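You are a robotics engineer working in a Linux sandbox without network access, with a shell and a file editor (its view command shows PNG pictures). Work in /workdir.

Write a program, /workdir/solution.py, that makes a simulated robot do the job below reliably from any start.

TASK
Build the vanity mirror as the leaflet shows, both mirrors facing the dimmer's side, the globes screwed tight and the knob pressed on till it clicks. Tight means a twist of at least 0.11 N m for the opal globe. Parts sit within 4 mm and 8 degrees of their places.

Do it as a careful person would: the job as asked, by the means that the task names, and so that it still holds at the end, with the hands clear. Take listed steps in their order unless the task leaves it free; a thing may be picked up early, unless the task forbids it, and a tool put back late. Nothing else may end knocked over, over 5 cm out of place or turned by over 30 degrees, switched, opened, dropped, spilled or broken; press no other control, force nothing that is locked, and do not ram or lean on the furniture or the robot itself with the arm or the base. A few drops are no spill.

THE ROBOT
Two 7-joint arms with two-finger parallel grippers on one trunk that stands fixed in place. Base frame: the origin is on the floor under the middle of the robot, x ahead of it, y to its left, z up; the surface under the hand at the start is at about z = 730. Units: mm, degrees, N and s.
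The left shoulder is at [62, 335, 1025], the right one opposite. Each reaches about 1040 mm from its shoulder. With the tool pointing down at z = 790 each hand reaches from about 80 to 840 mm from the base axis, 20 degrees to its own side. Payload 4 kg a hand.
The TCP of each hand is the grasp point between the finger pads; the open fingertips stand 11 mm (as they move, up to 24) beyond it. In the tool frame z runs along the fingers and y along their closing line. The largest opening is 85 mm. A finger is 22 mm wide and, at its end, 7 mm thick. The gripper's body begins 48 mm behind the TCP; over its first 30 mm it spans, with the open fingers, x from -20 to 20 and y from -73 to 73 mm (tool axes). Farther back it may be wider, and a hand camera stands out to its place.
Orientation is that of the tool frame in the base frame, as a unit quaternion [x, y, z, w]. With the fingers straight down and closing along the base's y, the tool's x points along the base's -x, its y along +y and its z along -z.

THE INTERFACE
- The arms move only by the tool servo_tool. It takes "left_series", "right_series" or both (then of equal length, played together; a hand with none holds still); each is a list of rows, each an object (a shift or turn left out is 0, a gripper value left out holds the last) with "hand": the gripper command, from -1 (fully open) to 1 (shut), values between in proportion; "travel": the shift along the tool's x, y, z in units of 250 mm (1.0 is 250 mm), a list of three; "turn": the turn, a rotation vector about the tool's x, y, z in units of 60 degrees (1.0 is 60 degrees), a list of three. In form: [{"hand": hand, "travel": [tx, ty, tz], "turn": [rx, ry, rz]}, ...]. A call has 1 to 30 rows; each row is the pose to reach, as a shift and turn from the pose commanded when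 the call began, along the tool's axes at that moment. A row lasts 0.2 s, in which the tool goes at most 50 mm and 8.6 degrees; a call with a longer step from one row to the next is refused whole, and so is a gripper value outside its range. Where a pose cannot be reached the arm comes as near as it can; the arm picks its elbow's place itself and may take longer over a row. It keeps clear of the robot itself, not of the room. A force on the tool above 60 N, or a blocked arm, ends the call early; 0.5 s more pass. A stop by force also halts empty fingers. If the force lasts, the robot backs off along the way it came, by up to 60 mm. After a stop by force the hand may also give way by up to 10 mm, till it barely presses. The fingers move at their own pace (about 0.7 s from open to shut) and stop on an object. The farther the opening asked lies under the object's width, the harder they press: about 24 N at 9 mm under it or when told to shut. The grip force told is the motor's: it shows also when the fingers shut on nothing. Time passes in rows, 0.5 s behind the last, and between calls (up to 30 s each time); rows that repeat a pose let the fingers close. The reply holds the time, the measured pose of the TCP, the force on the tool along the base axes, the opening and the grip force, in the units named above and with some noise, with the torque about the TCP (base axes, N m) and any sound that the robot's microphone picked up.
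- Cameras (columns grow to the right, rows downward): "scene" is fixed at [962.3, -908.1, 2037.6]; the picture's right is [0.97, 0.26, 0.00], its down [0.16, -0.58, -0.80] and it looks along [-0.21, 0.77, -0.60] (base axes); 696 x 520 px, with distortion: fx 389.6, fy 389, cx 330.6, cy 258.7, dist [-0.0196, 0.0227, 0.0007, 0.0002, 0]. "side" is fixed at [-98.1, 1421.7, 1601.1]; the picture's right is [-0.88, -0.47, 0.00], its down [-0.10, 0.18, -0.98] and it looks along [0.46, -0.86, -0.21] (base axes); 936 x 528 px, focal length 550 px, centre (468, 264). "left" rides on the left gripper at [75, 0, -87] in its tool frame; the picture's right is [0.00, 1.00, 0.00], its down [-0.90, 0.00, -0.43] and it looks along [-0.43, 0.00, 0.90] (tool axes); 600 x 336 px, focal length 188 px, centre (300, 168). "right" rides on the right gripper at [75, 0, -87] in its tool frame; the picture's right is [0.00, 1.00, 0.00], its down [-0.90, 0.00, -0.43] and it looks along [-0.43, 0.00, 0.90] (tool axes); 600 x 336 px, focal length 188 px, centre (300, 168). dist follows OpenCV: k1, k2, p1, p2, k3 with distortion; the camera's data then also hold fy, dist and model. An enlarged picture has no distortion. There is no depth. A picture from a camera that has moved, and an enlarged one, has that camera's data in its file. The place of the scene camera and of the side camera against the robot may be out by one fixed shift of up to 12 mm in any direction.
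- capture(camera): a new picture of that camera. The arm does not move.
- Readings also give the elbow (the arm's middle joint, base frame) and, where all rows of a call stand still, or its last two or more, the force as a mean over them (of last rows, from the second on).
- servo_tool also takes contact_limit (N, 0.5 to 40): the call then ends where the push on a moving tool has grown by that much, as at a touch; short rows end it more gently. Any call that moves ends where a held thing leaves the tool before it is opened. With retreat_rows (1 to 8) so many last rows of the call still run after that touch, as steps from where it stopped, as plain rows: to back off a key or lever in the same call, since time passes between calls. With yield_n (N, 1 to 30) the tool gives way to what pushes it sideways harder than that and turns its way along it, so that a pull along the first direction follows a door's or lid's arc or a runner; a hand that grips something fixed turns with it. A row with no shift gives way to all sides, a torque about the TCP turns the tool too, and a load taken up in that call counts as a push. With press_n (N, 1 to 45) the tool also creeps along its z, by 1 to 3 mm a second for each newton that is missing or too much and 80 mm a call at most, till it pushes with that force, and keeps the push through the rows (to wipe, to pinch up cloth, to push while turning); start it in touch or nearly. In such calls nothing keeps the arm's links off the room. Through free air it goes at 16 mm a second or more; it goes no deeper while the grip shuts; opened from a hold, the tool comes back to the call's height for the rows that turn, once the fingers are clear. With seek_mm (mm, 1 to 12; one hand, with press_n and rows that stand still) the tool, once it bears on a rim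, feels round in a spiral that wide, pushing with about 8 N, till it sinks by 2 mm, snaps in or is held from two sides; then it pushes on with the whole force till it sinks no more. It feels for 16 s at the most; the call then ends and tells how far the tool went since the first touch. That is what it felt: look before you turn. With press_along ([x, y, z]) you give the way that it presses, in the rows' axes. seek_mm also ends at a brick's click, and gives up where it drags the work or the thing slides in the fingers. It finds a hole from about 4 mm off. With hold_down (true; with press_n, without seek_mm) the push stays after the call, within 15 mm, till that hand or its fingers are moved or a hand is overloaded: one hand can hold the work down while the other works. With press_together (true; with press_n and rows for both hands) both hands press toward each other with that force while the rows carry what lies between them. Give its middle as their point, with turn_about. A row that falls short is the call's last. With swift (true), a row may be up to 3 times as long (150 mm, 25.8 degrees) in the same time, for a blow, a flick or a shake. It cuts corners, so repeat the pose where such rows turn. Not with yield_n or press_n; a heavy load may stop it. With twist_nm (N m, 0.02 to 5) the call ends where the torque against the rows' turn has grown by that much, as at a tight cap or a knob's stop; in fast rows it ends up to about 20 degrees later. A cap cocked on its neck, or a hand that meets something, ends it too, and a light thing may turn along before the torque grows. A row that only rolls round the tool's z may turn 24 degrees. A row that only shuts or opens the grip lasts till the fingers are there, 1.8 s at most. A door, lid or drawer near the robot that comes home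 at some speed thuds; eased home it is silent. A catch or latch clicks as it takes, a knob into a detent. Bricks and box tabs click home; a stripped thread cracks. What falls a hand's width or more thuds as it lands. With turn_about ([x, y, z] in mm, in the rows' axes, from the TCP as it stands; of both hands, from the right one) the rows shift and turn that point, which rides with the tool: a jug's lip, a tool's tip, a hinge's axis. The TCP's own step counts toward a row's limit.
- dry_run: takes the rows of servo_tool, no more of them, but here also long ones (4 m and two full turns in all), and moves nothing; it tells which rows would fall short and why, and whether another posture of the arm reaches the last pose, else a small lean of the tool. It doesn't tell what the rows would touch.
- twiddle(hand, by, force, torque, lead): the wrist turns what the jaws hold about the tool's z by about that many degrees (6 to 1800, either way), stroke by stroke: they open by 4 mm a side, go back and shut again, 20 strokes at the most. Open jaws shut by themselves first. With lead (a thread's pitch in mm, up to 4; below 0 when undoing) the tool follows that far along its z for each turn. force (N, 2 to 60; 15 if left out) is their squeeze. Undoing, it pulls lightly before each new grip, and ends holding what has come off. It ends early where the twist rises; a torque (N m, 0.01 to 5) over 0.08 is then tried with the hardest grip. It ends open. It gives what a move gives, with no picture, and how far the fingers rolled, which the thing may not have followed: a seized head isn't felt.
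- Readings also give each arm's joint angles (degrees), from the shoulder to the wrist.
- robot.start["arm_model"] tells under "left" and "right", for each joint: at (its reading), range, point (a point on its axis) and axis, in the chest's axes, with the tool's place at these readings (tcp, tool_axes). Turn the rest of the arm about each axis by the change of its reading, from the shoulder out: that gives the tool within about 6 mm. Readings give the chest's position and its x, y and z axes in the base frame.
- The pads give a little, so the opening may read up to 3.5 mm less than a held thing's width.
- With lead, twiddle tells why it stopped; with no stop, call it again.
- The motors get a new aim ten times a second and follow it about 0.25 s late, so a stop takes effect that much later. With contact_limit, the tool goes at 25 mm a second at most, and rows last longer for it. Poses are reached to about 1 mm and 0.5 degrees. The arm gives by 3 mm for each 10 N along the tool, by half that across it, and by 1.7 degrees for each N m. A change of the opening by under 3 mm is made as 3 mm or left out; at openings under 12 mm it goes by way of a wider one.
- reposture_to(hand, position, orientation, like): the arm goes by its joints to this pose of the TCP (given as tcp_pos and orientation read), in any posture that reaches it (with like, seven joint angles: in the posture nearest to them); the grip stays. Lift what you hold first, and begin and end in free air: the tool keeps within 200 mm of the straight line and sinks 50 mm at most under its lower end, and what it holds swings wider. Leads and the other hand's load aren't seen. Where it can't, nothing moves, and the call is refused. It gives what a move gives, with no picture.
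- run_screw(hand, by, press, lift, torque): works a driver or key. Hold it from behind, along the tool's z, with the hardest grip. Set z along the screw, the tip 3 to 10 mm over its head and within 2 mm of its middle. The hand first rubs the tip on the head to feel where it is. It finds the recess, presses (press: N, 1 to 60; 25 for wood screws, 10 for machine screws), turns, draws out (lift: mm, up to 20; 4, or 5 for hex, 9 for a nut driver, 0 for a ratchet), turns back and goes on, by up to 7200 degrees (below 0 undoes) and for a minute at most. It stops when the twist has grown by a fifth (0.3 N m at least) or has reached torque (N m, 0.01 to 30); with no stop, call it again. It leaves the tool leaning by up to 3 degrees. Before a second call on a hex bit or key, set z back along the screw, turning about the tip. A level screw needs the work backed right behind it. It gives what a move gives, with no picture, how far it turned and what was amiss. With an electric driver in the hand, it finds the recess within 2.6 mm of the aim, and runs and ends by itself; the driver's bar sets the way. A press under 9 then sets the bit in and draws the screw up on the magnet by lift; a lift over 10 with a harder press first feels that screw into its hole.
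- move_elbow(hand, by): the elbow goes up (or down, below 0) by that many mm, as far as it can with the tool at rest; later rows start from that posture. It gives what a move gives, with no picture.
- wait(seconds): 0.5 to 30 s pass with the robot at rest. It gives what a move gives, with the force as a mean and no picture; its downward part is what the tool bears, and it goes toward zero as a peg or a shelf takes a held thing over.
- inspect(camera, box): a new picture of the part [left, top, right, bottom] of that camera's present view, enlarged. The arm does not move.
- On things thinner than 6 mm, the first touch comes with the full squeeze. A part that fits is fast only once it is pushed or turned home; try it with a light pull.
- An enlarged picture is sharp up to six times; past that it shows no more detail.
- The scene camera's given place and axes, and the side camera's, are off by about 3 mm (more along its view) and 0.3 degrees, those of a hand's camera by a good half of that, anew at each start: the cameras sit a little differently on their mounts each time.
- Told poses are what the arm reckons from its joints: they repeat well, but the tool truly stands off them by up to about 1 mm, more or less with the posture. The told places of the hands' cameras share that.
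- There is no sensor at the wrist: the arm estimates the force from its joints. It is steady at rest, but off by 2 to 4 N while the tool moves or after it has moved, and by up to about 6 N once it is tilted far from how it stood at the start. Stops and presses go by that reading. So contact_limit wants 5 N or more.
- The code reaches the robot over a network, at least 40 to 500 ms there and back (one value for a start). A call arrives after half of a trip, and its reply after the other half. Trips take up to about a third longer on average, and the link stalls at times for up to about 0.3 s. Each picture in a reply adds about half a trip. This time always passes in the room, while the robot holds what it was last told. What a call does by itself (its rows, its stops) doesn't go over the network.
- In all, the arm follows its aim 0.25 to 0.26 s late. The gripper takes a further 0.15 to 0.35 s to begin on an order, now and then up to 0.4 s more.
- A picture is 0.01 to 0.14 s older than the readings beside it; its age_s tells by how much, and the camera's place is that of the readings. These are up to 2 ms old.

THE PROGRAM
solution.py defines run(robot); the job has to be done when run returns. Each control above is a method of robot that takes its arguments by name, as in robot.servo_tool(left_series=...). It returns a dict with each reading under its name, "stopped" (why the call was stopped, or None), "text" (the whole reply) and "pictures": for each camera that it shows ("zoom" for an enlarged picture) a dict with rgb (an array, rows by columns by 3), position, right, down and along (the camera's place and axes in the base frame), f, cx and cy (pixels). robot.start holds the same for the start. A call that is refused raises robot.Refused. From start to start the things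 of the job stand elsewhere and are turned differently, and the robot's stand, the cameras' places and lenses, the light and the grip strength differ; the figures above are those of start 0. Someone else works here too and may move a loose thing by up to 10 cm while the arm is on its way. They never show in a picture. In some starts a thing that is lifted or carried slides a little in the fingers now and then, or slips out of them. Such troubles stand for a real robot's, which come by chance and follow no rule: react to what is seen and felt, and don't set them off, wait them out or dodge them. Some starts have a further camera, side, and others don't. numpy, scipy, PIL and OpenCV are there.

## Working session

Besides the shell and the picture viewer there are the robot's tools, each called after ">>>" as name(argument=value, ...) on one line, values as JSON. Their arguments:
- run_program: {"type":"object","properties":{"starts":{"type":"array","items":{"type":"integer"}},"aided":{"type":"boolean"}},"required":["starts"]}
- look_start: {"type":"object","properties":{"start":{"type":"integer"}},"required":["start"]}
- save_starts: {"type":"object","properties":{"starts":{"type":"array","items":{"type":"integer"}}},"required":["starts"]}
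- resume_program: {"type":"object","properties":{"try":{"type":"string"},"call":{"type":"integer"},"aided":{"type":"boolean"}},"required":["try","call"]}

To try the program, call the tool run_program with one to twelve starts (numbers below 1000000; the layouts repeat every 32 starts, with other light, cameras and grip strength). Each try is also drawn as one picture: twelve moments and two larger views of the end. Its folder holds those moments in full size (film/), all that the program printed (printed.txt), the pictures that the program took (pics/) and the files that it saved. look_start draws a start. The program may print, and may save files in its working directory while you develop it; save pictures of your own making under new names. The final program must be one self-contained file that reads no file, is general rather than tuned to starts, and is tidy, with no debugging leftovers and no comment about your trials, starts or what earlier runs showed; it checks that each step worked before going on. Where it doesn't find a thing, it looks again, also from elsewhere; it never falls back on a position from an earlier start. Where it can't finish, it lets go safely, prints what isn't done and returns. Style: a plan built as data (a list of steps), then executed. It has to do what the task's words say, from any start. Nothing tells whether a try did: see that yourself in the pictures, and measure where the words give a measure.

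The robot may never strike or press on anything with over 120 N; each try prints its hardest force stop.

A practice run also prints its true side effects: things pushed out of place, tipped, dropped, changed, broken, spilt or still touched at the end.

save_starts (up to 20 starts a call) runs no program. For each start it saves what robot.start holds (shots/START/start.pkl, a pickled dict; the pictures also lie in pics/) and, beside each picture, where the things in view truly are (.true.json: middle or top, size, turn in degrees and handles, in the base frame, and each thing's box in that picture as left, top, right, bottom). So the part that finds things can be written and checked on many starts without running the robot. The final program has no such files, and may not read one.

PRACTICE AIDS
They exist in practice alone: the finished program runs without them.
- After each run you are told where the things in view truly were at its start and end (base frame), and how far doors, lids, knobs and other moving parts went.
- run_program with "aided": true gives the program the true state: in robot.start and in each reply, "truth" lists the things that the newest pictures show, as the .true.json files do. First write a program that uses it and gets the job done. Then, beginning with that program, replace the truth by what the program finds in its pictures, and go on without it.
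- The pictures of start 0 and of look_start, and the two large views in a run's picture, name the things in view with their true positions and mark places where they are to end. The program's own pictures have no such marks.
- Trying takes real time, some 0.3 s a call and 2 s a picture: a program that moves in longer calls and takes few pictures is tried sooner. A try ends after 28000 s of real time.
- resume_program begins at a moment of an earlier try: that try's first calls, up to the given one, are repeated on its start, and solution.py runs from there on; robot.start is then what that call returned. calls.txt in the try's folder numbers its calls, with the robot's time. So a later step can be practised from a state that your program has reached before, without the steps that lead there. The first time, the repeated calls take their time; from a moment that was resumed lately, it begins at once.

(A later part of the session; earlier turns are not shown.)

```bash
cd /workdir; cat src/f_planning.py src/g_crew.py src/h_finding.py
```

```text
# ---------------------------------------------------------------- what stands where, and the room between

STOCK = {BASE: 1, LEAFLET: 1, BAR: 1, POST: 2, PANEL: 1, POST_REST: 1, GLOBE_REST: 1, MAGNIFIER_REST: 1,
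         GLOBE: 4, MAGNIFIER: 1, KNOB: 1}


class World:
    def __init__(self):
        self.things, self.mat, self.base = [], None, None

    def all(self, shape):
        return [thing for thing in self.things if thing.shape is shape]

    def missing(self, shape):
        return STOCK[shape] - len(self.all(shape))

    def has_under(self, shape, point):
        return any(thing.is_under(point) for thing in self.all(shape))

    def floor(self, points):
        """The height of the mat or the table under the points."""
        if self.mat is None:
            return np.full(np.shape(points)[:-1], MAT_Z)
        return np.where(self.mat.is_under(points), MAT_Z, TABLE_Z)

    def assembly(self):
        return [self.base] + [thing for thing in self.things if thing.seat is not None]

    def set_base(self, pose):
        """Stands the base level on the mat at this pose, with all that is built in."""
        self.base.pose = level(*pose[:2, 3], MAT_Z - BASE.box[0, 2], heading(pose[:3, 0]))
        for thing in self.assembly()[1:]:
            thing.pose = self.base.pose @ thing.seat

    def takes_up(self, thing):
        """Whether something known stands where the main piece of this thing is."""
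        solid = thing.shape.solids[0]
        points = carried(thing.pose, (solid.centre + np.vstack([solid.corners, solid.centre])) / 2)
        return any(np.mean((local(other.pose, points) @ piece.planes[:, :3].T + piece.planes[:, 3]).max(axis=1) < 0) > 0.1
                   for other in self.things for piece in other.shape.solids
                   if norm(other.centre - thing.centre) < other.shape.radius + thing.shape.radius)


class Room:
    """Tells how far a hand and its load are from the things around."""

    FAR = 40.0

    def __init__(self, world, without=()):
        self.world = world
        things = [thing for thing in world.things if thing not in without]
        self.clouds = [carried(thing.pose, thing.shape.skin) for thing in things]
        self.centres = np.array([thing.centre for thing in things]).reshape(-1, 3)
        self.radii = np.array([thing.shape.radius for thing in things])

    def near(self, pose, box):
        """The points within FAR of a box that rides on the pose, in that pose's frame."""
        centres = local(pose, self.centres)
        close = norm(centres - np.clip(centres, *box), axis=1) < self.radii + self.FAR
        points = local(pose, np.vstack([self.clouds[i] for i in np.flatnonzero(close)] + [np.zeros((0, 3))]))
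        return points[np.all((points > box[0] - self.FAR) & (points < box[1] + self.FAR), axis=1)]

    def over_floor(self, pose, corners):
        corners = carried(pose, corners)
        return (corners[:, 2] - self.world.floor(corners)).min()

    def round_hand(self, pose, opening):
        boxes = hand_boxes(opening)
        points = self.near(pose, np.array([(-57, -76, -360), (101, 76, 25)]))
        points[:, 1] = np.abs(points[:, 1])
        return min(box_distance(points, boxes), self.FAR)

    def under_hand(self, pose, opening):
        """Height of the fingers, and of the rest of the hand, over the floor."""
        boxes = hand_boxes(opening)
        corners = [block(box[:, 0], (-box[1, 1], box[1, 1]), box[:, 2]) for box in boxes]
        return self.over_floor(pose, np.vstack(corners[:2])), self.over_floor(pose, np.vstack(corners[2:]))

    def round_part(self, pose, shape):
        return min(box_distance(self.near(pose, shape.box), shape.box[None]), self.FAR)

    def round_forearm(self, arm, pose):
        elbow, wrist = arm.posture(pose)[3:]
        axes = rotation(swing(Z, elbow - wrist))
        box = np.array([(-55.0, -55.0, 0.0), (55.0, 55.0, arm.fore)])
        return min(box_distance(self.near(frame(wrist, axes), box), box[None]), self.FAR)

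    def round_arm(self, arm, pose, opening):
        gap = min(self.round_hand(pose, opening), self.round_forearm(arm, pose), *self.under_hand(pose, opening))
        if arm.load:
            held = pose @ arm.in_hand
            gap = min(gap, self.round_part(held, arm.load.shape), self.over_floor(held, arm.load.shape.skin))
        return gap


def ways(world, arm, goal, count):
    """Random ways to the goal that are within reach, as series of states; short ones come first.

    With a part in hand, so do those that keep it low and over the mat, where a fall does the least harm.
    """
    dice = np.random.default_rng(count)
    start, end = arm.state(arm.aim, arm.roll), arm.state(goal)

    def clear_of(state, pose):
        states = np.tile(state, (count, 1))
        states[:, :3] += (dice.choice((0, 0, 25, 50, 80, 120, 170, 230, 300), (count, 1)) * Z
                          - dice.choice((0, 0, 0, 40, 90), (count, 1)) * pose[:3, 2])
        states[:, 3:5] *= dice.choice((1, 1, 1, 0.6, 0.2), (count, 1))
        states[:, :3] += arm.reach_gap(arm.poses(states))
        return states

    first, last = clear_of(start, arm.aim), clear_of(end, goal)
    middle = first + dice.random((count, 3))[:, [0, 0, 0, 1, 1, 2]] * (last - first)
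    middle += dice.normal(size=(count, 6)) * dice.choice((0, 0.5, 1, 2), (count, 1)) * (70, 70, 40, 12, 12, 0)
    series = np.stack(np.broadcast_arrays(start, first, middle, last, end), axis=1)
    series[0] = start, start, (start + end) / 2, end, end
    poses = arm.poses(series[:, :-1, None] + np.linspace(0, 1, 7)[:, None] * np.diff(series, axis=1)[:, :, None])
    weight = 1.0
    if arm.load:
        middles = local(world.mat.pose, (poses @ arm.in_hand)[:, :, 1:, :3] @ (*arm.load.shape.centre, 1))
        astray = np.maximum(np.abs(middles[..., :2]) - (MAT.box[1, :2] - 80), 0).max(axis=-1)
        weight += np.maximum(middles[..., 2], 0) / 60 + astray / 12
    costs = np.sum(arm.strides(poses) * weight, axis=(1, 2))
    ease = arm.comfort(poses, True).min(axis=(1, 2)) - min(2.0, *(arm.comfort(pose, True) - 3 for pose in (arm.aim, goal)))
    return [series[k] for k in np.argsort(costs) if ease[k] > 0]


def route(world, arm, goal):
    """Row poses to the goal by the first way that keeps well clear of the things around, else by the clearest."""
    room = Room(world, [arm.load])
    ends = [(pose[:3, 3], room.round_arm(arm, pose, arm.opening)) for pose in (arm.aim, goal)]
    best, best_rows = -25.0, None
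    for count in (300, 1200):
        for states in ways(world, arm, goal, count)[:400]:
            rows, spare = arm.path(states), np.inf
            checked = [*rows, *(shifted(b, (a - b)[:3, 3] / 2) for a, b in zip([arm.aim, *rows], rows))]
            for pose in (pose for k in range(3) for pose in checked[k::3]):
                wanted = min(30.0, *(gap - 2 + 0.15 * norm(pose[:3, 3] - end) for end, gap in ends))
                gap = room.round_arm(arm, pose, arm.opening)
                spare = min(spare, gap - wanted if gap > min(6.0, wanted) else -np.inf)
                if spare <= best:
                    break
            if spare >= 0:
                return rows
            if spare > best:
                best, best_rows = spare, rows
        if best > -8:
            break
    if best_rows is None:
        raise Trouble(f"no free way for the {arm.side} hand")
    return best_rows


def viewpoints(world, arms, points, distance, elevations, azimuths=range(0, 360, 30), subject=None):
    """Free and reachable tool poses from which a hand's camera sees the points, the best first."""
    middle = points.mean(axis=0)
    others = [thing for thing in world.things if thing is not subject]
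    found = []
    for (rank, elevation), azimuth in itertools.product(enumerate(elevations), azimuths):
        ray = rotation(np.cross(Z, bearing(azimuth)) * elevation) @ bearing(azimuth)
        axes = tool_axes(np.cross(bearing(azimuth), Z) * (80 - elevation), azimuth)
        eye = middle - distance * ray
        pose = frame(eye - axes @ Camera.ON_TOOL[:3, 3], axes)
        able = [arm for arm in arms if arm.comfort(pose) > 2]
        if not able:
            continue
        hidden = np.zeros(len(points), bool)
        for thing in others:
            if norm(np.cross(thing.centre - middle, ray)) < thing.shape.radius + norm(points - middle, axis=1).max():
                for solid in thing.shape.solids:
                    hidden |= solid.hides(local(thing.pose, eye), local(thing.pose, points), 2.0)
        for arm in able:
            effort = norm(pose[:3, 3] - arm.aim[:3, 3]) / 20 + abs(arm.posture(pose)[2] - arm.posture(arm.aim)[2]) / 15
            found.append((15 * rank + 300 * hidden.mean() + effort + max(0, 12 - arm.comfort(pose)), arm, pose))
    room = Room(world, [arm.load for arm in arms])
    for _, arm, pose in sorted(found, key=lambda entry: entry[0]):
        if room.round_arm(arm, pose, Arm.FULL_OPENING if arm.load is None else arm.opening) > 20:
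            yield arm, pose



# ---------------------------------------------------------------- getting about and looking

class Crew:
    """The two arms; one works while the other waits at its own side and watches."""

    def __init__(self, robot):
        self.link, self.world = Link(robot), World()
        self.arms = [Arm(self.link, side) for side in ("left", "right")]

    def other(self, arm):
        return self.arms[arm is self.arms[0]]

    def park(self, arm):
        spot = np.array([330.0, arm.outward * 600.0, 1100.0])
        azimuth = heading((self.world.base.centre if self.world.base else WORK_AREA.mean(axis=0))[:2] - spot[:2])
        poses = [frame(spot, tool_axes(np.cross(bearing(azimuth), Z) * 20, azimuth + turn)) for turn in (80, -80)]
        if all(np.any(np.array(apart(arm.aim, pose)) > (20, 8)) for pose in poses):
            roll = arm.posture(arm.aim)[2]
            pose = min(poses, key=lambda pose: abs(arm.posture(pose)[2] - roll) + 1000 * (arm.comfort(pose) < 2))
            arm.travel(route(self.world, arm, pose))

    def go(self, arm, pose):
        self.park(self.other(arm))
        arm.travel(route(self.world, arm, pose))

    def picture(self, arm, points):
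        return View(arm.camera.enlarged(arm.pose, points), arm.camera,
                    [(each.pose, each.boxes(each is arm)) for each in self.arms])

    def both_pictures(self, points):
        return [self.picture(arm, points) for arm in self.arms]

    def look(self, points, distance, elevations, azimuths=range(0, 360, 30), subject=None):
        """Takes a free hand to a place from which its camera sees the points, and takes a picture."""
        arms = [arm for arm in self.arms if arm.load is None]
        choices = itertools.chain(viewpoints(self.world, arms, points, distance, elevations, azimuths, subject),
                                  viewpoints(self.world, arms, points, 1.3 * distance, (60, 45, 35), azimuths, subject),
                                  viewpoints(self.world, arms, points, 1.3 * distance, (60, 45, 35), subject=subject))
        for arm, pose in itertools.islice(choices, 5):
            try:
                self.go(arm, pose)
            except Trouble:
                continue
            arm.fingers(Arm.FULL_OPENING)
            return self.picture(arm, points)
        raise Trouble("no camera could be brought to the spot")

# ---------------------------------------------------------------- finding things

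@dataclass
class Lie:
    """A way in which a thing can stand or lie.

    It has a turn from upright, a height of its origin, a yaw after which it looks the same, and maybe a rest that holds it.
    """
    turn: tuple
    height: float
    period: float
    rest: Shape = None

    def pose(self, x, y, floor, yaw):
        return level(x, y, floor + self.height, yaw) @ frame(axes=rotation(self.turn))


UP = (0, 0, 0)
USUAL_LIES = {BASE: [Lie(UP, 30, 180)], LEAFLET: [Lie(UP, TABLE_Z - MAT_Z, 360)], BAR: [Lie(UP, 0, 180)],
              POST: [Lie(UP, 5, 90, POST_REST)], PANEL: [Lie(UP, 5, 180, PANEL_REST)],
              POST_REST: [Lie(UP, 0, 180)], GLOBE_REST: [Lie(UP, 0, 180)], MAGNIFIER_REST: [Lie(UP, 0, 180)],
              GLOBE: [Lie((0, 70.5, 0), 18, 360), Lie(UP, 41.5, 0, GLOBE_REST)],
              MAGNIFIER: [Lie(UP, 56, 180), Lie((87, 0, 0), 6.5, 360), Lie(UP, 62, 180, MAGNIFIER_REST)],
              KNOB: [Lie(UP, 0, 0)]}
OTHER_LIES = {BAR: [Lie((90, 0, 0), 17, 360)], POST: [Lie(UP, 0, 90), Lie((90, 0, 0), 10, 360)],
              PANEL: [Lie((90, 0, 0), 3, 180)], KNOB: [Lie((0, 90, 0), 13, 180)]}
LOOKALIKES = {BASE: (0, 180), PANEL: (0, 180), MAGNIFIER: (0, 180), POST: (0, 90, 180, 270)}
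ALL_LIES = {shape: lies + OTHER_LIES.get(shape, []) for shape, lies in USUAL_LIES.items()}
SECOND_GUESSES = {GLOBE: (14, range(0, 360, 45)), MAGNIFIER: (24, (0, 22, -22, 180)), KNOB: (10, (0,))}
WORK_AREA = np.array([(120.0, -620.0), (900.0, 720.0)])


def lookalikes(shape, *poses):
    """The poses, each followed by those in which the shape has the same outline."""
    turns = [level(0, 0, 0, yaw) for yaw in LOOKALIKES.get(shape, (0,))]
    turns += [frame(Z * 18, rotation(Y * 180))] * (shape is KNOB)
    return [pose @ turn for pose in poses for turn in turns]


class Chart:
    """Views laid over each other: how much each spot over the table looks like each material."""

    LOW, PITCH, SIZE = np.array([-40.0, -800.0, 733.0]), np.array([3.0, 3.0, 6.0]), (390, 560, 30)

    def __init__(self, views):
        self.views = views
        names = list(views[0].tones)
        sums = np.zeros((self.SIZE[2], *self.SIZE[:2], len(names) + 1), np.float32)
        for view in views:
            camera = view.camera
            lens = np.array([(view.f, 0, view.middle[0]), (0, view.f, view.middle[1]), (0, 0, 1)]) @ camera[:3, :3].T
            rows, columns = np.indices(view.rgb.shape[:2])
            steep = -unit(np.dstack([columns, rows, np.ones(rows.shape)]) @ inv(lens).T)[..., 2]
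            weight = np.maximum(steep, 0) ** 8 * ~view.cover(view.screens, 3)
            layers = np.dstack([view.tones[name] * weight for name in names] + [weight]).astype(np.float32)
            layers = cv2.GaussianBlur(layers, (0, 0), 0.8 * view.f / norm(camera[2, 3] - MAT_Z))
            for k in range(self.SIZE[2]):
                corner = self.LOW + k * self.PITCH * Z - camera[:3, 3]
                if corner[2] < -60:
                    sums[k] += cv2.warpPerspective(layers, lens @ np.column_stack([self.PITCH * Y, self.PITCH * X, corner]),
                                                   self.SIZE[1::-1], flags=cv2.INTER_LINEAR | cv2.WARP_INVERSE_MAP)
        self.tones = {name: sums[..., k] / (sums[..., -1] + 1e-4) for k, name in enumerate(names)}
        self.tones["unseen"] = 1e-4 / (sums[..., -1] + 1e-4)

    def mat(self):
        """The mat, laid where it covers the most purple."""
        purple, size = self.tones["purple"][0], np.ptp(MAT.box, axis=0)[:2] / self.PITCH[:2]
        places = []
        for yaw in range(-90, 90, 2):
            turn = cv2.getRotationMatrix2D(np.array(purple.shape[::-1]) / 2, yaw, 1.0)
            turn[:, 2] += 100
            share = cv2.blur(cv2.warpAffine(purple, turn, np.array(purple.shape[::-1]) + 200), size[::-1].astype(int))
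            _, most, _, spot = cv2.minMaxLoc(share)
            places.append((most, -yaw, *(cv2.invertAffineTransform(turn) @ (*spot, 1))[::-1]))
        most, yaw, *spot = max(places)
        if most < 0.25:
            raise Trouble("the mat was not found")
        return Thing(MAT, level(*(self.LOW[:2] + self.PITCH[:2] * spot), MAT_Z, yaw))

    @staticmethod
    def probes(shape, lie):
        """Points just inside the thing, by material, and upright pairs of points just outside it."""
        pose = lie.pose(0, 0, 0, 0)
        solids = [solid for solid in shape.solids if solid.tone]
        footprint = carried(pose, np.vstack([solid.corners for solid in solids]))[:, :2].astype(np.float32)
        margin = np.clip(0.17 * min(cv2.minAreaRect(footprint)[1]), 3.5, 9.0)
        inner = []
        for solid in solids:
            ends = solid.ends[solid.sharp] if solid.sharp.sum() > 5 else solid.ends
            lengths = np.cumsum(norm(ends[:, 1] - ends[:, 0], axis=1))
            marks = np.interp(np.linspace(0, lengths[-1], 60 if solid is solids[0] else 10, endpoint=False),
                              [0, *lengths], np.arange(len(ends) + 1))
            edge, share = marks.astype(int), (marks % 1)[:, None]
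            offsets = ends[edge, 0] * (1 - share) + ends[edge, 1] * share - solid.centre
            half = np.abs(solid.corners - solid.centre).max(axis=0)
            points = carried(pose, solid.centre + offsets * np.maximum(1 - min(margin, 5) / half, 0))
            inner += [(solid.tone, point) for point in points if point[2] < 170]
        outline = cv2.convexHull((footprint[:, None] + ring(margin + 1, 0, count=12)[:, :2]).reshape(-1, 2).astype(np.float32))[:, 0]
        outline = np.vstack([outline, outline[:1]])
        lengths = np.cumsum([0, *norm(np.diff(outline, axis=0), axis=1)])
        marks = np.linspace(0, lengths[-1], 24, endpoint=False)
        heights = carried(pose, solids[0].corners)[:, 2]
        outer = [[(np.interp(mark, lengths, outline[:, 0]), np.interp(mark, lengths, outline[:, 1]), z)
                  for z in (heights.min(), min(heights.max(), 170))] for mark in marks]
        return inner, np.array(outer), margin, norm(footprint, axis=1).max()

    def guesses(self, shape, lie, floor, area):
        """The likeliest places for a thing in an area (low and high corner), with their scores."""
        inner, outer, margin, radius = self.probes(LEAFLET_FOOT if shape is LEAFLET else shape, lie)
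        stride = int(max(1, margin // 3))
        border = int((radius + margin) / self.PITCH[0]) + 3
        low, high = np.clip((np.array(area) - self.LOW[:2]) / self.PITCH[:2], border, np.array(self.SIZE[:2]) - border).astype(int)
        if np.any(high <= low):
            return []

        def seen(tone, point):
            i, j, k = np.round((point + Z * (floor - self.LOW[2])) / self.PITCH).astype(int)
            return self.tones[tone][min(max(k, 0), self.SIZE[2] - 1), low[0] + i:high[0] + i:stride, low[1] + j:high[1] + j:stride]

        yaws = np.linspace(0, lie.period, int(lie.period / np.degrees(margin / radius)) + 1, endpoint=False)
        scores, tone = [], shape.solids[0].tone
        for turn in (rotation(Z * yaw) for yaw in yaws):
            scores.append(sum(seen(name, turn @ point) for name, point in inner) / len(inner)
                          - sum(np.minimum(seen(tone, turn @ a), seen(tone, turn @ b)) + seen("unseen", turn @ a)
                                for a, b in outer) / len(outer))
        best, score = np.argmax(scores, axis=0), np.max(scores, axis=0)
        peaks = np.argwhere((score > 0.2) & (score >= cv2.dilate(score, np.ones((7, 7)))))
        return [(score[i, j], lie.pose(*(self.LOW[:2] + (low + np.array([i, j]) * stride) * self.PITCH[:2]), floor, yaws[best[i, j]]))
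                for i, j in peaks]

    def candidates(self, world, shape, lies, area, floor):
        """The best guesses that are still free, each fitted to the edges in the pictures and rated."""
        guesses = [(score, pose) for lie in lies for score, pose in self.guesses(shape, lie, floor, area)
                   if not world.all(lie.rest) or world.has_under(lie.rest, pose[:3, 3])]
        guesses.sort(key=lambda guess: -guess[0])
        free = ((score, Thing(shape, pose)) for score, pose in guesses if not world.takes_up(Thing(shape, pose)))
        count, turns = SECOND_GUESSES.get(shape, (8, LOOKALIKES.get(shape, (0,))))
        for score, thing in itertools.islice(free, count):
            views = [view for view in self.views if view.holds(view.project(thing.centre * (1, 1, 0) + MAT_Z * Z)[0], -30)]
            views = sorted(views, key=lambda view: angle(view.camera[:3, 3] - thing.centre, Z))[:3]
            centre = thing.centre
            result = best_fit(views, thing, [motion(np.array([0, 0, 0, 0, 0, turn]), np.eye(3), centre) @ thing.pose for turn in turns],
                              lambda: standing([thing], 6, 2.5, 2.0 if shape in HANDLING else LEVEL), world.things, 7)
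            yield result.merit + 0.3 * score - 0.03 * max(abs(thing.centre[2] - centre[2] + 3) - 6, 0), thing

    def find(self, world, shapes, lies, area=WORK_AREA, floor=MAT_Z):
        """Adds missing things of these shapes to the world, the best rated first, and returns them."""
        rated = [entry for shape in shapes if world.missing(shape) for entry in self.candidates(world, shape, lies[shape], area, floor)]
        found = []
        for rating, thing in sorted(rated, key=lambda entry: -entry[0]):
            thing.rating = rating #DEV
            if rating > (0.6 if thing.shape is LEAFLET else 0.8) and world.missing(thing.shape) and not world.takes_up(thing):
                world.things.append(thing)
                found.append(thing)
        return found
```

```bash
cd /workdir; cat src/i_grasping.py src/j_watch.py
```

```text
# ---------------------------------------------------------------- grasps and places

STAND_OFF = 70.0


class Handling:
    """The ways to hold a part: tool poses in its frame, each with a penalty.

    The pads meet at the point, closing along one of the closings, with the tool turned about that
    line by one of the tilts. A spot is where the point lies on the pad: off its middle, back from its tip.
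    The part is the same at each of the yaws, and is to be turned through those of the sweep.
    """

    def __init__(self, shape, width, point, closings, tilts, spots, yaws=(0,), wobble=0.15, sweep=()):
        self.width, self.opening, self.point = width, width + 15.0, np.array(point, float)
        self.play = (2.0, 0.5, 2.0, wobble, 3.0, wobble)
        self.symmetries, self.sweep = (np.array([level(0, 0, 0, yaw) for yaw in each]) for each in (yaws, sweep))
        grasps, penalties = [], []
        for closing, sign, tilt, (aside, back) in itertools.product(closings, (1, -1), {*tilts, *(-np.array(tilts))}, spots):
            across = sign * unit(closing)
            along = rotation(across * tilt) @ unit(across * across[2] - Z)
            axes = np.column_stack([np.cross(across, along), across, along])
            for offset in {aside, -aside}:
                grasp = frame(self.point - axes @ (offset, 0, fingertip(width) - back), axes)
                if box_distance(np.abs(local(grasp, shape.skin) * Y) + local(grasp, shape.skin) * (1, 0, 1), hand_boxes(width)[1:]) > 3:
                    grasps.append(grasp)
                    penalties.append(0.08 * abs(tilt) + 0.6 * (spots[0][1] - back) + 0.4 * aside + 25 * abs(across[2])
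                                     + 30 * (back < 0.15 * width and shape is GLOBE))
        self.grasps, self.penalties = np.array(grasps), np.array(penalties)


ALL_ROUND = range(0, 360, 15)
HANDLING = {
    POST: Handling(POST, 20.0, (0, 0, 128), (X, Y), (0, 15, 30, 45, 60), ((0, 22), (7, 5))),
    PANEL: Handling(PANEL, 6.0, (0, 0, 114), (Y,), (0, 15, 30), ((0, 16),)),
    BAR: Handling(BAR, 34.0, (0, 0, 10), (Y,), (0, 15, 30, 45), ((0, 7), (6, 5)), (0, 180)),
    GLOBE: Handling(GLOBE, 36.0, (0, 0, 0), (Y, Y + 0.45 * Z, Y - 0.45 * Z), (0, 20, 35, 50, 70), ((0, 13), (0, 9), (0, 4)), ALL_ROUND, 4),
    MAGNIFIER: Handling(MAGNIFIER, 52.0, (0, 0, 0), (X,), (0, 10, 17, 25, 35, 45, 60), ((0, 16), (8, 3)), wobble=2),
    KNOB: Handling(KNOB, 26.0, (0, 0, 10), (Y,), (0, 10, 17, 25, 35, 45), ((0, 7), (4, 5), (8, 3)), ALL_ROUND, 2),
}
NESTS = {
    POST: (POST_REST, 20.0, [level(0, y, 5, yaw) for y in (-35, 35) for yaw in range(0, 360, 90)]),
    PANEL: (PANEL_REST, 17.0, [level(0, 0, 5, yaw) for yaw in (90, 270)]),
    GLOBE: (GLOBE_REST, 11.0, [level(0, y, 41) for y in LAMP_PLACES]),
    MAGNIFIER: (MAGNIFIER_REST, 16.0, [level(0, 0, 62, yaw) for yaw in range(0, 360, 90)]),
}


@dataclass(eq=False)
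class Place:
    """Where a part can be: its pose on the host (or in the room), and how far it is lowered into it."""
    host: Thing
    offset: np.ndarray
    depth: float = 0.0

    @property
    def pose(self):
        return self.offset if self.host is None else self.host.pose @ self.offset


def backed(tools, distance):
    return tools @ frame(-Z * distance)


def levelled(thing):
    """The pose of a thing that is round about its z, turned about it so that its y is level."""
    if thing.shape not in (GLOBE, KNOB):
        return thing.pose
    up = thing.pose[2, :3]
    return thing.pose @ level(0, 0, 0, heading(-up) if angle(up, Z) > 3 else -heading(thing.pose[:3, 0]))


class Access:
    """What it costs an arm to hold a part at a place with each of the grasps, and to let go of it there."""

    def __init__(self, room, arm, handling, place, grasps):
        self.room, self.arm, self.handling, self.rise = room, arm, handling, place.depth + 12
        self.tools = place.pose @ handling.symmetries @ grasps[:, None]
        self.sweep = [place.pose @ turn @ inv(place.pose) for turn in handling.sweep]
        moved = [move @ self.tools for move in self.sweep or [frame(Z * self.rise)]]
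        comfort = np.min([arm.comfort(poses) for poses in (self.tools, backed(self.tools, STAND_OFF), *moved)], axis=0)
        corners = block((-11, 11), np.array([-1, 1]) * (handling.opening / 2 + 7), (fingertip(handling.width),))
        tips = corners @ self.tools[..., :3, :3].swapaxes(-1, -2) + self.tools[..., None, :3, 3]
        height = (tips[..., 2] - room.world.floor(tips)).min(axis=-1)
        lean = angle(self.tools[..., :3, 2], -Z)
        self.bounds = np.where((comfort > 0) & (height > 1.5) & (lean < 80),
                               0.6 * np.maximum(14 - comfort, 0) + 0.002 * lean ** 2 + 2 * np.maximum(3 - height, 0), np.inf)
        self.known = {}

    def gap(self, tool):
        room, opening = self.room, self.handling.opening
        gaps = [room.round_hand(tool, opening)]
        if gaps[0] > 1.5:
            gaps += [room.under_hand(tool, opening)[1] - 3, room.round_forearm(self.arm, tool) - 5,
                     room.round_hand(shifted(tool, Z * self.rise), self.handling.width),
                     *(room.round_hand(backed(tool, share * STAND_OFF), opening) for share in (0.4, 1.0)),
                     *(room.round_hand(turn @ tool, opening) for turn in self.sweep)]
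        return min(gaps)

    def best(self, index):
        """The least cost with one of the grasps, and the tool's pose for it."""
        if index not in self.known:
            best = (np.inf, None)
            for k in np.argsort(self.bounds[index]):
                if self.bounds[index, k] >= best[0]:
                    break
                gap = self.gap(self.tools[index, k])
                cost = self.bounds[index, k] + 1.5 * max(10 - gap, 0)
                if gap > 1.5 and cost < best[0]:
                    best = (cost, self.tools[index, k])
            self.known[index] = best
        return self.known[index]


@dataclass
class Transfer:
    cost: float = np.inf
    arm: Arm = None
    grasp: np.ndarray = None
    tool: np.ndarray = None
    place: Place = None


class Planner:
    """Chooses hand and grasp for taking a part to a place, by way of a stop where one grasp cannot do it.

    After troubles the grasps are rated partly by chance, so that the same one is not tried again and again.
    """

    def __init__(self, world, arms, part, troubles=0):
        self.world, self.arms, self.part = world, arms, part
        self.room, self.handling, self.accesses = Room(world, [part]), HANDLING[part.shape], {}
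        dice, penalties = np.random.default_rng(troubles), self.handling.penalties
        self.penalties = {arm: penalties + 4 * max(troubles - 1, 0) * (dice.random() + dice.random(len(penalties))) for arm in arms}

    def access(self, arm, place):
        if (arm, place) not in self.accesses:
            self.accesses[arm, place] = Access(self.room, arm, self.handling, place, self.handling.grasps)
        return self.accesses[arm, place]

    def direct(self, source, place, limit=np.inf):
        best = Transfer(limit)
        for arm in self.arms:
            ends = self.access(arm, source), self.access(arm, place)
            bounds = self.penalties[arm] + sum(end.bounds.min(axis=1) for end in ends)
            for index in np.argsort(bounds):
                if bounds[index] >= best.cost:
                    break
                cost, tool = ends[0].best(index)
                cost += self.penalties[arm][index] + (ends[1].best(index)[0] if cost < best.cost else 0)
                if cost < best.cost:
                    best = Transfer(cost, arm, self.handling.grasps[index], tool, place)
        return best

    def stops(self):
        """Places to put the part down for a while, each with a penalty: its rest, and free spots on the mat."""
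        shape, world = self.part.shape, self.world
        rest, depth, offsets = NESTS.get(shape, (None, 0.0, []))
        for host, offset in itertools.product(world.all(rest), offsets):
            if not Room(world, [self.part, host]).round_part(host.pose @ offset, shape) < 5:
                yield 0.0, Place(host, offset, depth)
        lies = {PANEL: [], MAGNIFIER: USUAL_LIES[MAGNIFIER][1:2], POST: [Lie(UP, 0, 360)]}.get(shape, USUAL_LIES[shape][:1])
        spots = carried(world.mat.pose, block(range(-120, 121, 40), range(-400, 401, 40), (0,)))
        spots = sorted(spots, key=lambda spot: norm(spot[:2] - (430, 0)))
        for lie in lies:
            used = []
            for spot in spots:
                poses = [lie.pose(*spot, yaw) for yaw in range(0, max(lie.period, 1), 45)]
                poses = [shifted(pose, (spot - carried(pose, shape.centre)) * (1, 1, 0)) for pose in poses]
                poses = [pose for pose in poses if world.floor(carried(pose, shape.corners)).min() == MAT_Z
                         and self.room.round_part(pose, shape) > 30]
                if poses and len(used) < 4 and all(norm(spot - other) > 90 for other in used):
                    used.append(spot)
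                    yield from ((3.0 if shape in (BAR, KNOB) else 10.0, Place(None, pose)) for pose in poses)

    def plan(self, place):
        """The next transfer on the part's way to the place."""
        source = Place(None, levelled(self.part), 20.0)
        best = self.direct(source, place)
        total = best.cost
        for penalty, stop in self.stops() if total > 30 else ():
            first = self.direct(source, stop, total - penalty - 20)
            if first.arm:
                second = self.direct(stop, place, total - penalty - 20 - first.cost)
                if second.arm:
                    best, total = first, first.cost + second.cost + penalty + 20
        return best


# ---------------------------------------------------------------- keeping track of the things

GOOD_FIT, FAIR_FIT, POOR_FIT = 0.55, 0.4, 0.3


def outline(*things):
    return np.vstack([carried(thing.pose, thing.shape.corners) for thing in things])


def offset_from(part, pose):
    """How far the farthest corner of the part is from where it would be at the pose."""
    return norm(outline(part) - carried(pose, part.shape.corners), axis=1).max()


def turned(thing, turns):
    """The thing's pose turned about the middle of its main piece by each of the rotation vectors."""
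    pivot = carried(thing.pose, thing.shape.solids[0].centre)
    return [motion(np.array([0, 0, 0, *turn]), np.eye(3), pivot) @ thing.pose for turn in turns]


def settled(thing, world):
    """The poses near the present one in which the thing rests squarely, in its rest or on the floor."""
    poses, lies = [], ALL_LIES[thing.shape]
    for lie in [lie for lie in lies if world.has_under(lie.rest, thing.centre)] or [lie for lie in lies if not lie.rest]:
        turns = [pose[:3, :3] @ rotation(lie.turn).T for pose in lookalikes(thing.shape, levelled(thing))]
        turn = max(turns, key=lambda matrix: round(matrix[2, 2], 3))
        if angle(turn[:, 2], Z) < 25:
            pose = lie.pose(0, 0, world.floor(thing.centre), heading(turn[:, 0]))
            poses.append(shifted(pose, (thing.centre - carried(pose, thing.shape.centre)) * (1, 1, 0)))
    return poses


def rolled(globe):
    """The globe's pose, and the ways that it could lie or stand with its ball at the same place."""
    turns = [np.eye(3)] + [rotation(Z * yaw) @ rotation(Y * 70) for yaw in range(0, 360, 30)]
    return [globe.pose] + [frame(globe.pose[:3, 3], turn) for turn in turns]


def sunk(shape, pose):
    return carried(pose, shape.skin)[:, 2].min() < TABLE_Z - 5


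def measure(views, thing, world):
    """Fits a thing as resting squarely, unless it fits clearly better askew or at another height."""
    shape, squarely = thing.shape, settled(thing, world)

    def freely(poses):
        return best_fit(views, thing, poses, lambda: standing([thing], 8, 5, 6, 12), world.things, 8)

    if shape is GLOBE:
        freely([thing.pose])
        freely([pose for pose in rolled(thing) if not sunk(shape, pose)] or [thing.pose])
    turns = [0 * Z, 15 * Z, -15 * Z]
    turns += [tilt * levelled(thing)[:3, 1] for tilt in (-20, 20, 40) if shape in (GLOBE, KNOB)]
    askew = freely(lookalikes(shape, *turned(thing, turns)))
    askew_pose = thing.pose
    squarely += settled(thing, world)
    if squarely:
        square = best_fit(views, thing, lookalikes(shape, *squarely), lambda: standing([thing], 6, 0.4, 0.1, 8), world.things, 6)
        if square.merit > askew.merit - 0.06 or shape is BASE:
            return square
    thing.pose = askew_pose
    return Fit() if sunk(shape, askew_pose) else askew


def measure_held(views, arm, world):
    """Fits the part in the fingers, where it may have slid along the pads or turned between them."""
    part, play = arm.load, np.array(HANDLING[arm.load.shape].play)
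    gripped = arm.pose @ arm.as_gripped
    axes, pivot = arm.pose[:3, :3], carried(gripped, HANDLING[part.shape].point)
    moved = arm.pose @ arm.in_hand @ inv(gripped)
    change = np.concatenate([(carried(moved, pivot) - pivot) @ axes, rotation_vector(moved[:3, :3]) @ axes]) * (play > 1)

    def freedom():
        return Freedom([part], play, axes, carried(part.pose, HANDLING[part.shape].point))

    def slid(slides, turns):
        return [motion(change + (-slide * axes[2, 0], 0, -slide * axes[2, 2], 0, turn, 0), axes, pivot) @ gripped
                for slide in slides for turn in turns]

    starts = slid((0, 6, -6), (0,)) + slid((0,), (5, -5))
    result = best_fit(views, part, starts, freedom, world.things, 3.5, 0.08)
    if result.quality < GOOD_FIT or offset_from(part, starts[0]) > 4:
        starts = [part.pose] + slid((-8, 0, 8, 16), (0, 9, -9, 20, -20, 35, -35))
        result = best_fit(views, part, starts, freedom, world.things, 5, 0.08)
    return result, freedom()


class Watch(Crew):
    """Finds the things, and finds them again when they are no longer where they were."""

    def __init__(self, robot):
        super().__init__(robot)
        self.surveys, self.survey_views = 0, []

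    def survey(self):
        """Pictures of the mat and the table round it; each survey takes them from other places than the last."""
        world = self.world
        elevations = ((83, 70, 60), (65, 75, 55))[self.surveys % 2]
        azimuths = ((0,), (30, 330, 150, 210), (60, 300, 120, 240))[self.surveys % 3]
        self.surveys += 1
        world.mat = world.mat or Chart([self.look(rectangle(300, 300, MAT_Z, 490, y), 430, elevations, azimuths)
                                        for y in (360, 30, -300)]).mat()
        spots = world.mat.centre + block((0,), (-420, -210, 0, 210, 420), (0,))[:, None] + block((-140, 10, 160), (0,), (18,))
        self.survey_views = [self.look(spot + rectangle(155, 250, 0), 430, elevations, azimuths) for spot in np.vstack(spots)]
        return Chart(self.survey_views)

    def take_stock(self):
        world, chart = self.world, self.survey()
        world.mat = chart.mat()
        on_mat = carried(world.mat.pose, rectangle(140, 420, 0))[:, :2]
        for thing in chart.find(world, (BASE, LEAFLET, BAR, PANEL), USUAL_LIES):
            if thing.shape is PANEL:
                world.things.append(Thing(PANEL_REST, level(*thing.pose[:2, 3], MAT_Z, heading(thing.pose[:3, 1]))))
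        chart.find(world, (POST_REST, GLOBE_REST, MAGNIFIER_REST), USUAL_LIES, (on_mat.min(axis=0), on_mat.max(axis=0)))
        chart.find(world, (POST, GLOBE, MAGNIFIER, KNOB), USUAL_LIES)
        absent = [shape.name for shape in STOCK if world.missing(shape)]
        if absent and self.surveys < 2 or world.missing(BASE) or world.missing(LEAFLET):
            raise Trouble("not found: " + ", ".join(absent))
        world.base = world.all(BASE)[0]

    def calibrate(self):
        """Finds how the cameras sit on the hands, from views of the base from all sides."""
        world, base, views = self.world, self.world.base, []
        for arm, (azimuth, elevation) in itertools.product(self.arms, ((0, 80), (90, 55), (180, 80), (270, 55))):
            for _, pose in itertools.islice(viewpoints(world, [arm], outline(base), 280, (elevation, 68, 45),
                                                       (azimuth, azimuth - 30, azimuth + 30), base), 1):
                self.go(arm, pose)
                views.append(self.picture(arm, outline(base)))
        world.set_base(base.pose)
        if best_fit(views, base, lookalikes(BASE, base.pose), lambda: standing([base], 8, 2, LEVEL), world.things, 7).quality < FAIR_FIT:
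            self.search(base)
            raise Trouble("the base was not where it had been")
        world.set_base(base.pose)
        rests = world.all(GLOBE_REST) + world.all(MAGNIFIER_REST) + world.all(POST_REST)
        fit(views + self.survey_views, [standing([base], 8, 0.5, LEVEL)] + [standing([rest], 8, 4, LEVEL) for rest in rests],
            world.things, 5, calibrate=True)
        for thing in [world.mat] + [thing for thing in world.things if thing not in (base, *rests)]:
            result = fit(self.survey_views, [standing([thing], 4, 3, 3 if thing.shape in HANDLING else LEVEL, 5)], world.things, 4)[0]
            if thing.shape in HANDLING and result.quality < 0.5:
                self.locate(thing)

    def close_views(self, thing):
        """Pictures of a thing from above and from its broad side."""
        distance = 170 + 0.7 * thing.shape.radius
        views = [self.look(outline(thing), distance, (80, 65, 55), subject=thing)]
        if thing.shape is GLOBE and thing.seat is None:
            best_fit(views, thing, rolled(thing), lambda: standing([thing], 8, 3, 2, 12), self.world.things, 8)
        azimuths = [heading(levelled(thing)[:3, 1]) + turn for turn in (0, 30, 150, 180, 210, 330)]
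        return views + [self.look(outline(thing), distance, (50, 60, 40), azimuths, subject=thing)]

    def examine(self, thing):
        """Measures a thing from close by; tells whether it is there."""
        return measure(self.close_views(thing), thing, self.world).quality > GOOD_FIT

    def search(self, thing):
        """Looks for a thing that has left its place: close by from two sides, then all over the table."""
        world, shape, spot = self.world, thing.shape, thing.centre
        members = world.assembly() if thing is world.base else [thing]
        world.things = [other for other in world.things if other not in members]
        try:
            for attempt in range(4):
                if attempt < 2:
                    near = rectangle(150, 150, MAT_Z + 15, *spot[:2])
                    chart = Chart([self.look(near, 430, (83, 70, 60), range(azimuth, azimuth + 360, 180))
                                   for azimuth in (45 * attempt, 45 * attempt + 90)])
                else:
                    chart = self.survey()
                for floor in (MAT_Z, world.base.pose[2, 3]):
                    for found in chart.find(world, [shape], ALL_LIES, floor=floor):
                        there = self.examine(found)
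                        world.things.remove(found)
                        if there:
                            thing.pose = found.pose
                            return
        finally:
            world.things += members
            world.set_base(world.base.pose)
        raise Fatal(f"the {shape.name} was not found")

    def locate(self, thing, *elsewhere):
        """Finds a thing where it is thought to be, at one of the other poses or by a search."""
        for pose in (before := thing.pose, *elsewhere):
            thing.pose = pose
            if self.examine(thing):
                return
        thing.pose = before
        self.search(thing)

    def sees_base(self, views):
        """Measures the base with all that is built in; tells whether it is about where it was."""
        world = self.world
        world.set_base(world.base.pose)
        before = world.base.pose
        if fit(views, [standing(world.assembly(), 3, 0.5, 0.1, 2)], world.things, 5)[0].quality > GOOD_FIT:
            return True
        world.set_base(before)
        return False

    def locate_base(self):
        points = outline(*self.world.assembly())
        if not (self.sees_base(self.both_pictures(points))
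                or self.sees_base([self.look(points, 330, (65, 55, 75), subject=self.world.base)])):
            self.search(self.world.base)

    def front_view(self, part, turns=(0, 25, -25, 50, -50, 180, 205, 155)):
        """A picture of a part and the base from the dimmer's side or, failing that, from behind."""
        base = self.world.base
        return self.look(outline(part, base), 320, (50, 40, 60), [heading(base.pose[:3, 1]) + turn for turn in turns], part)
```

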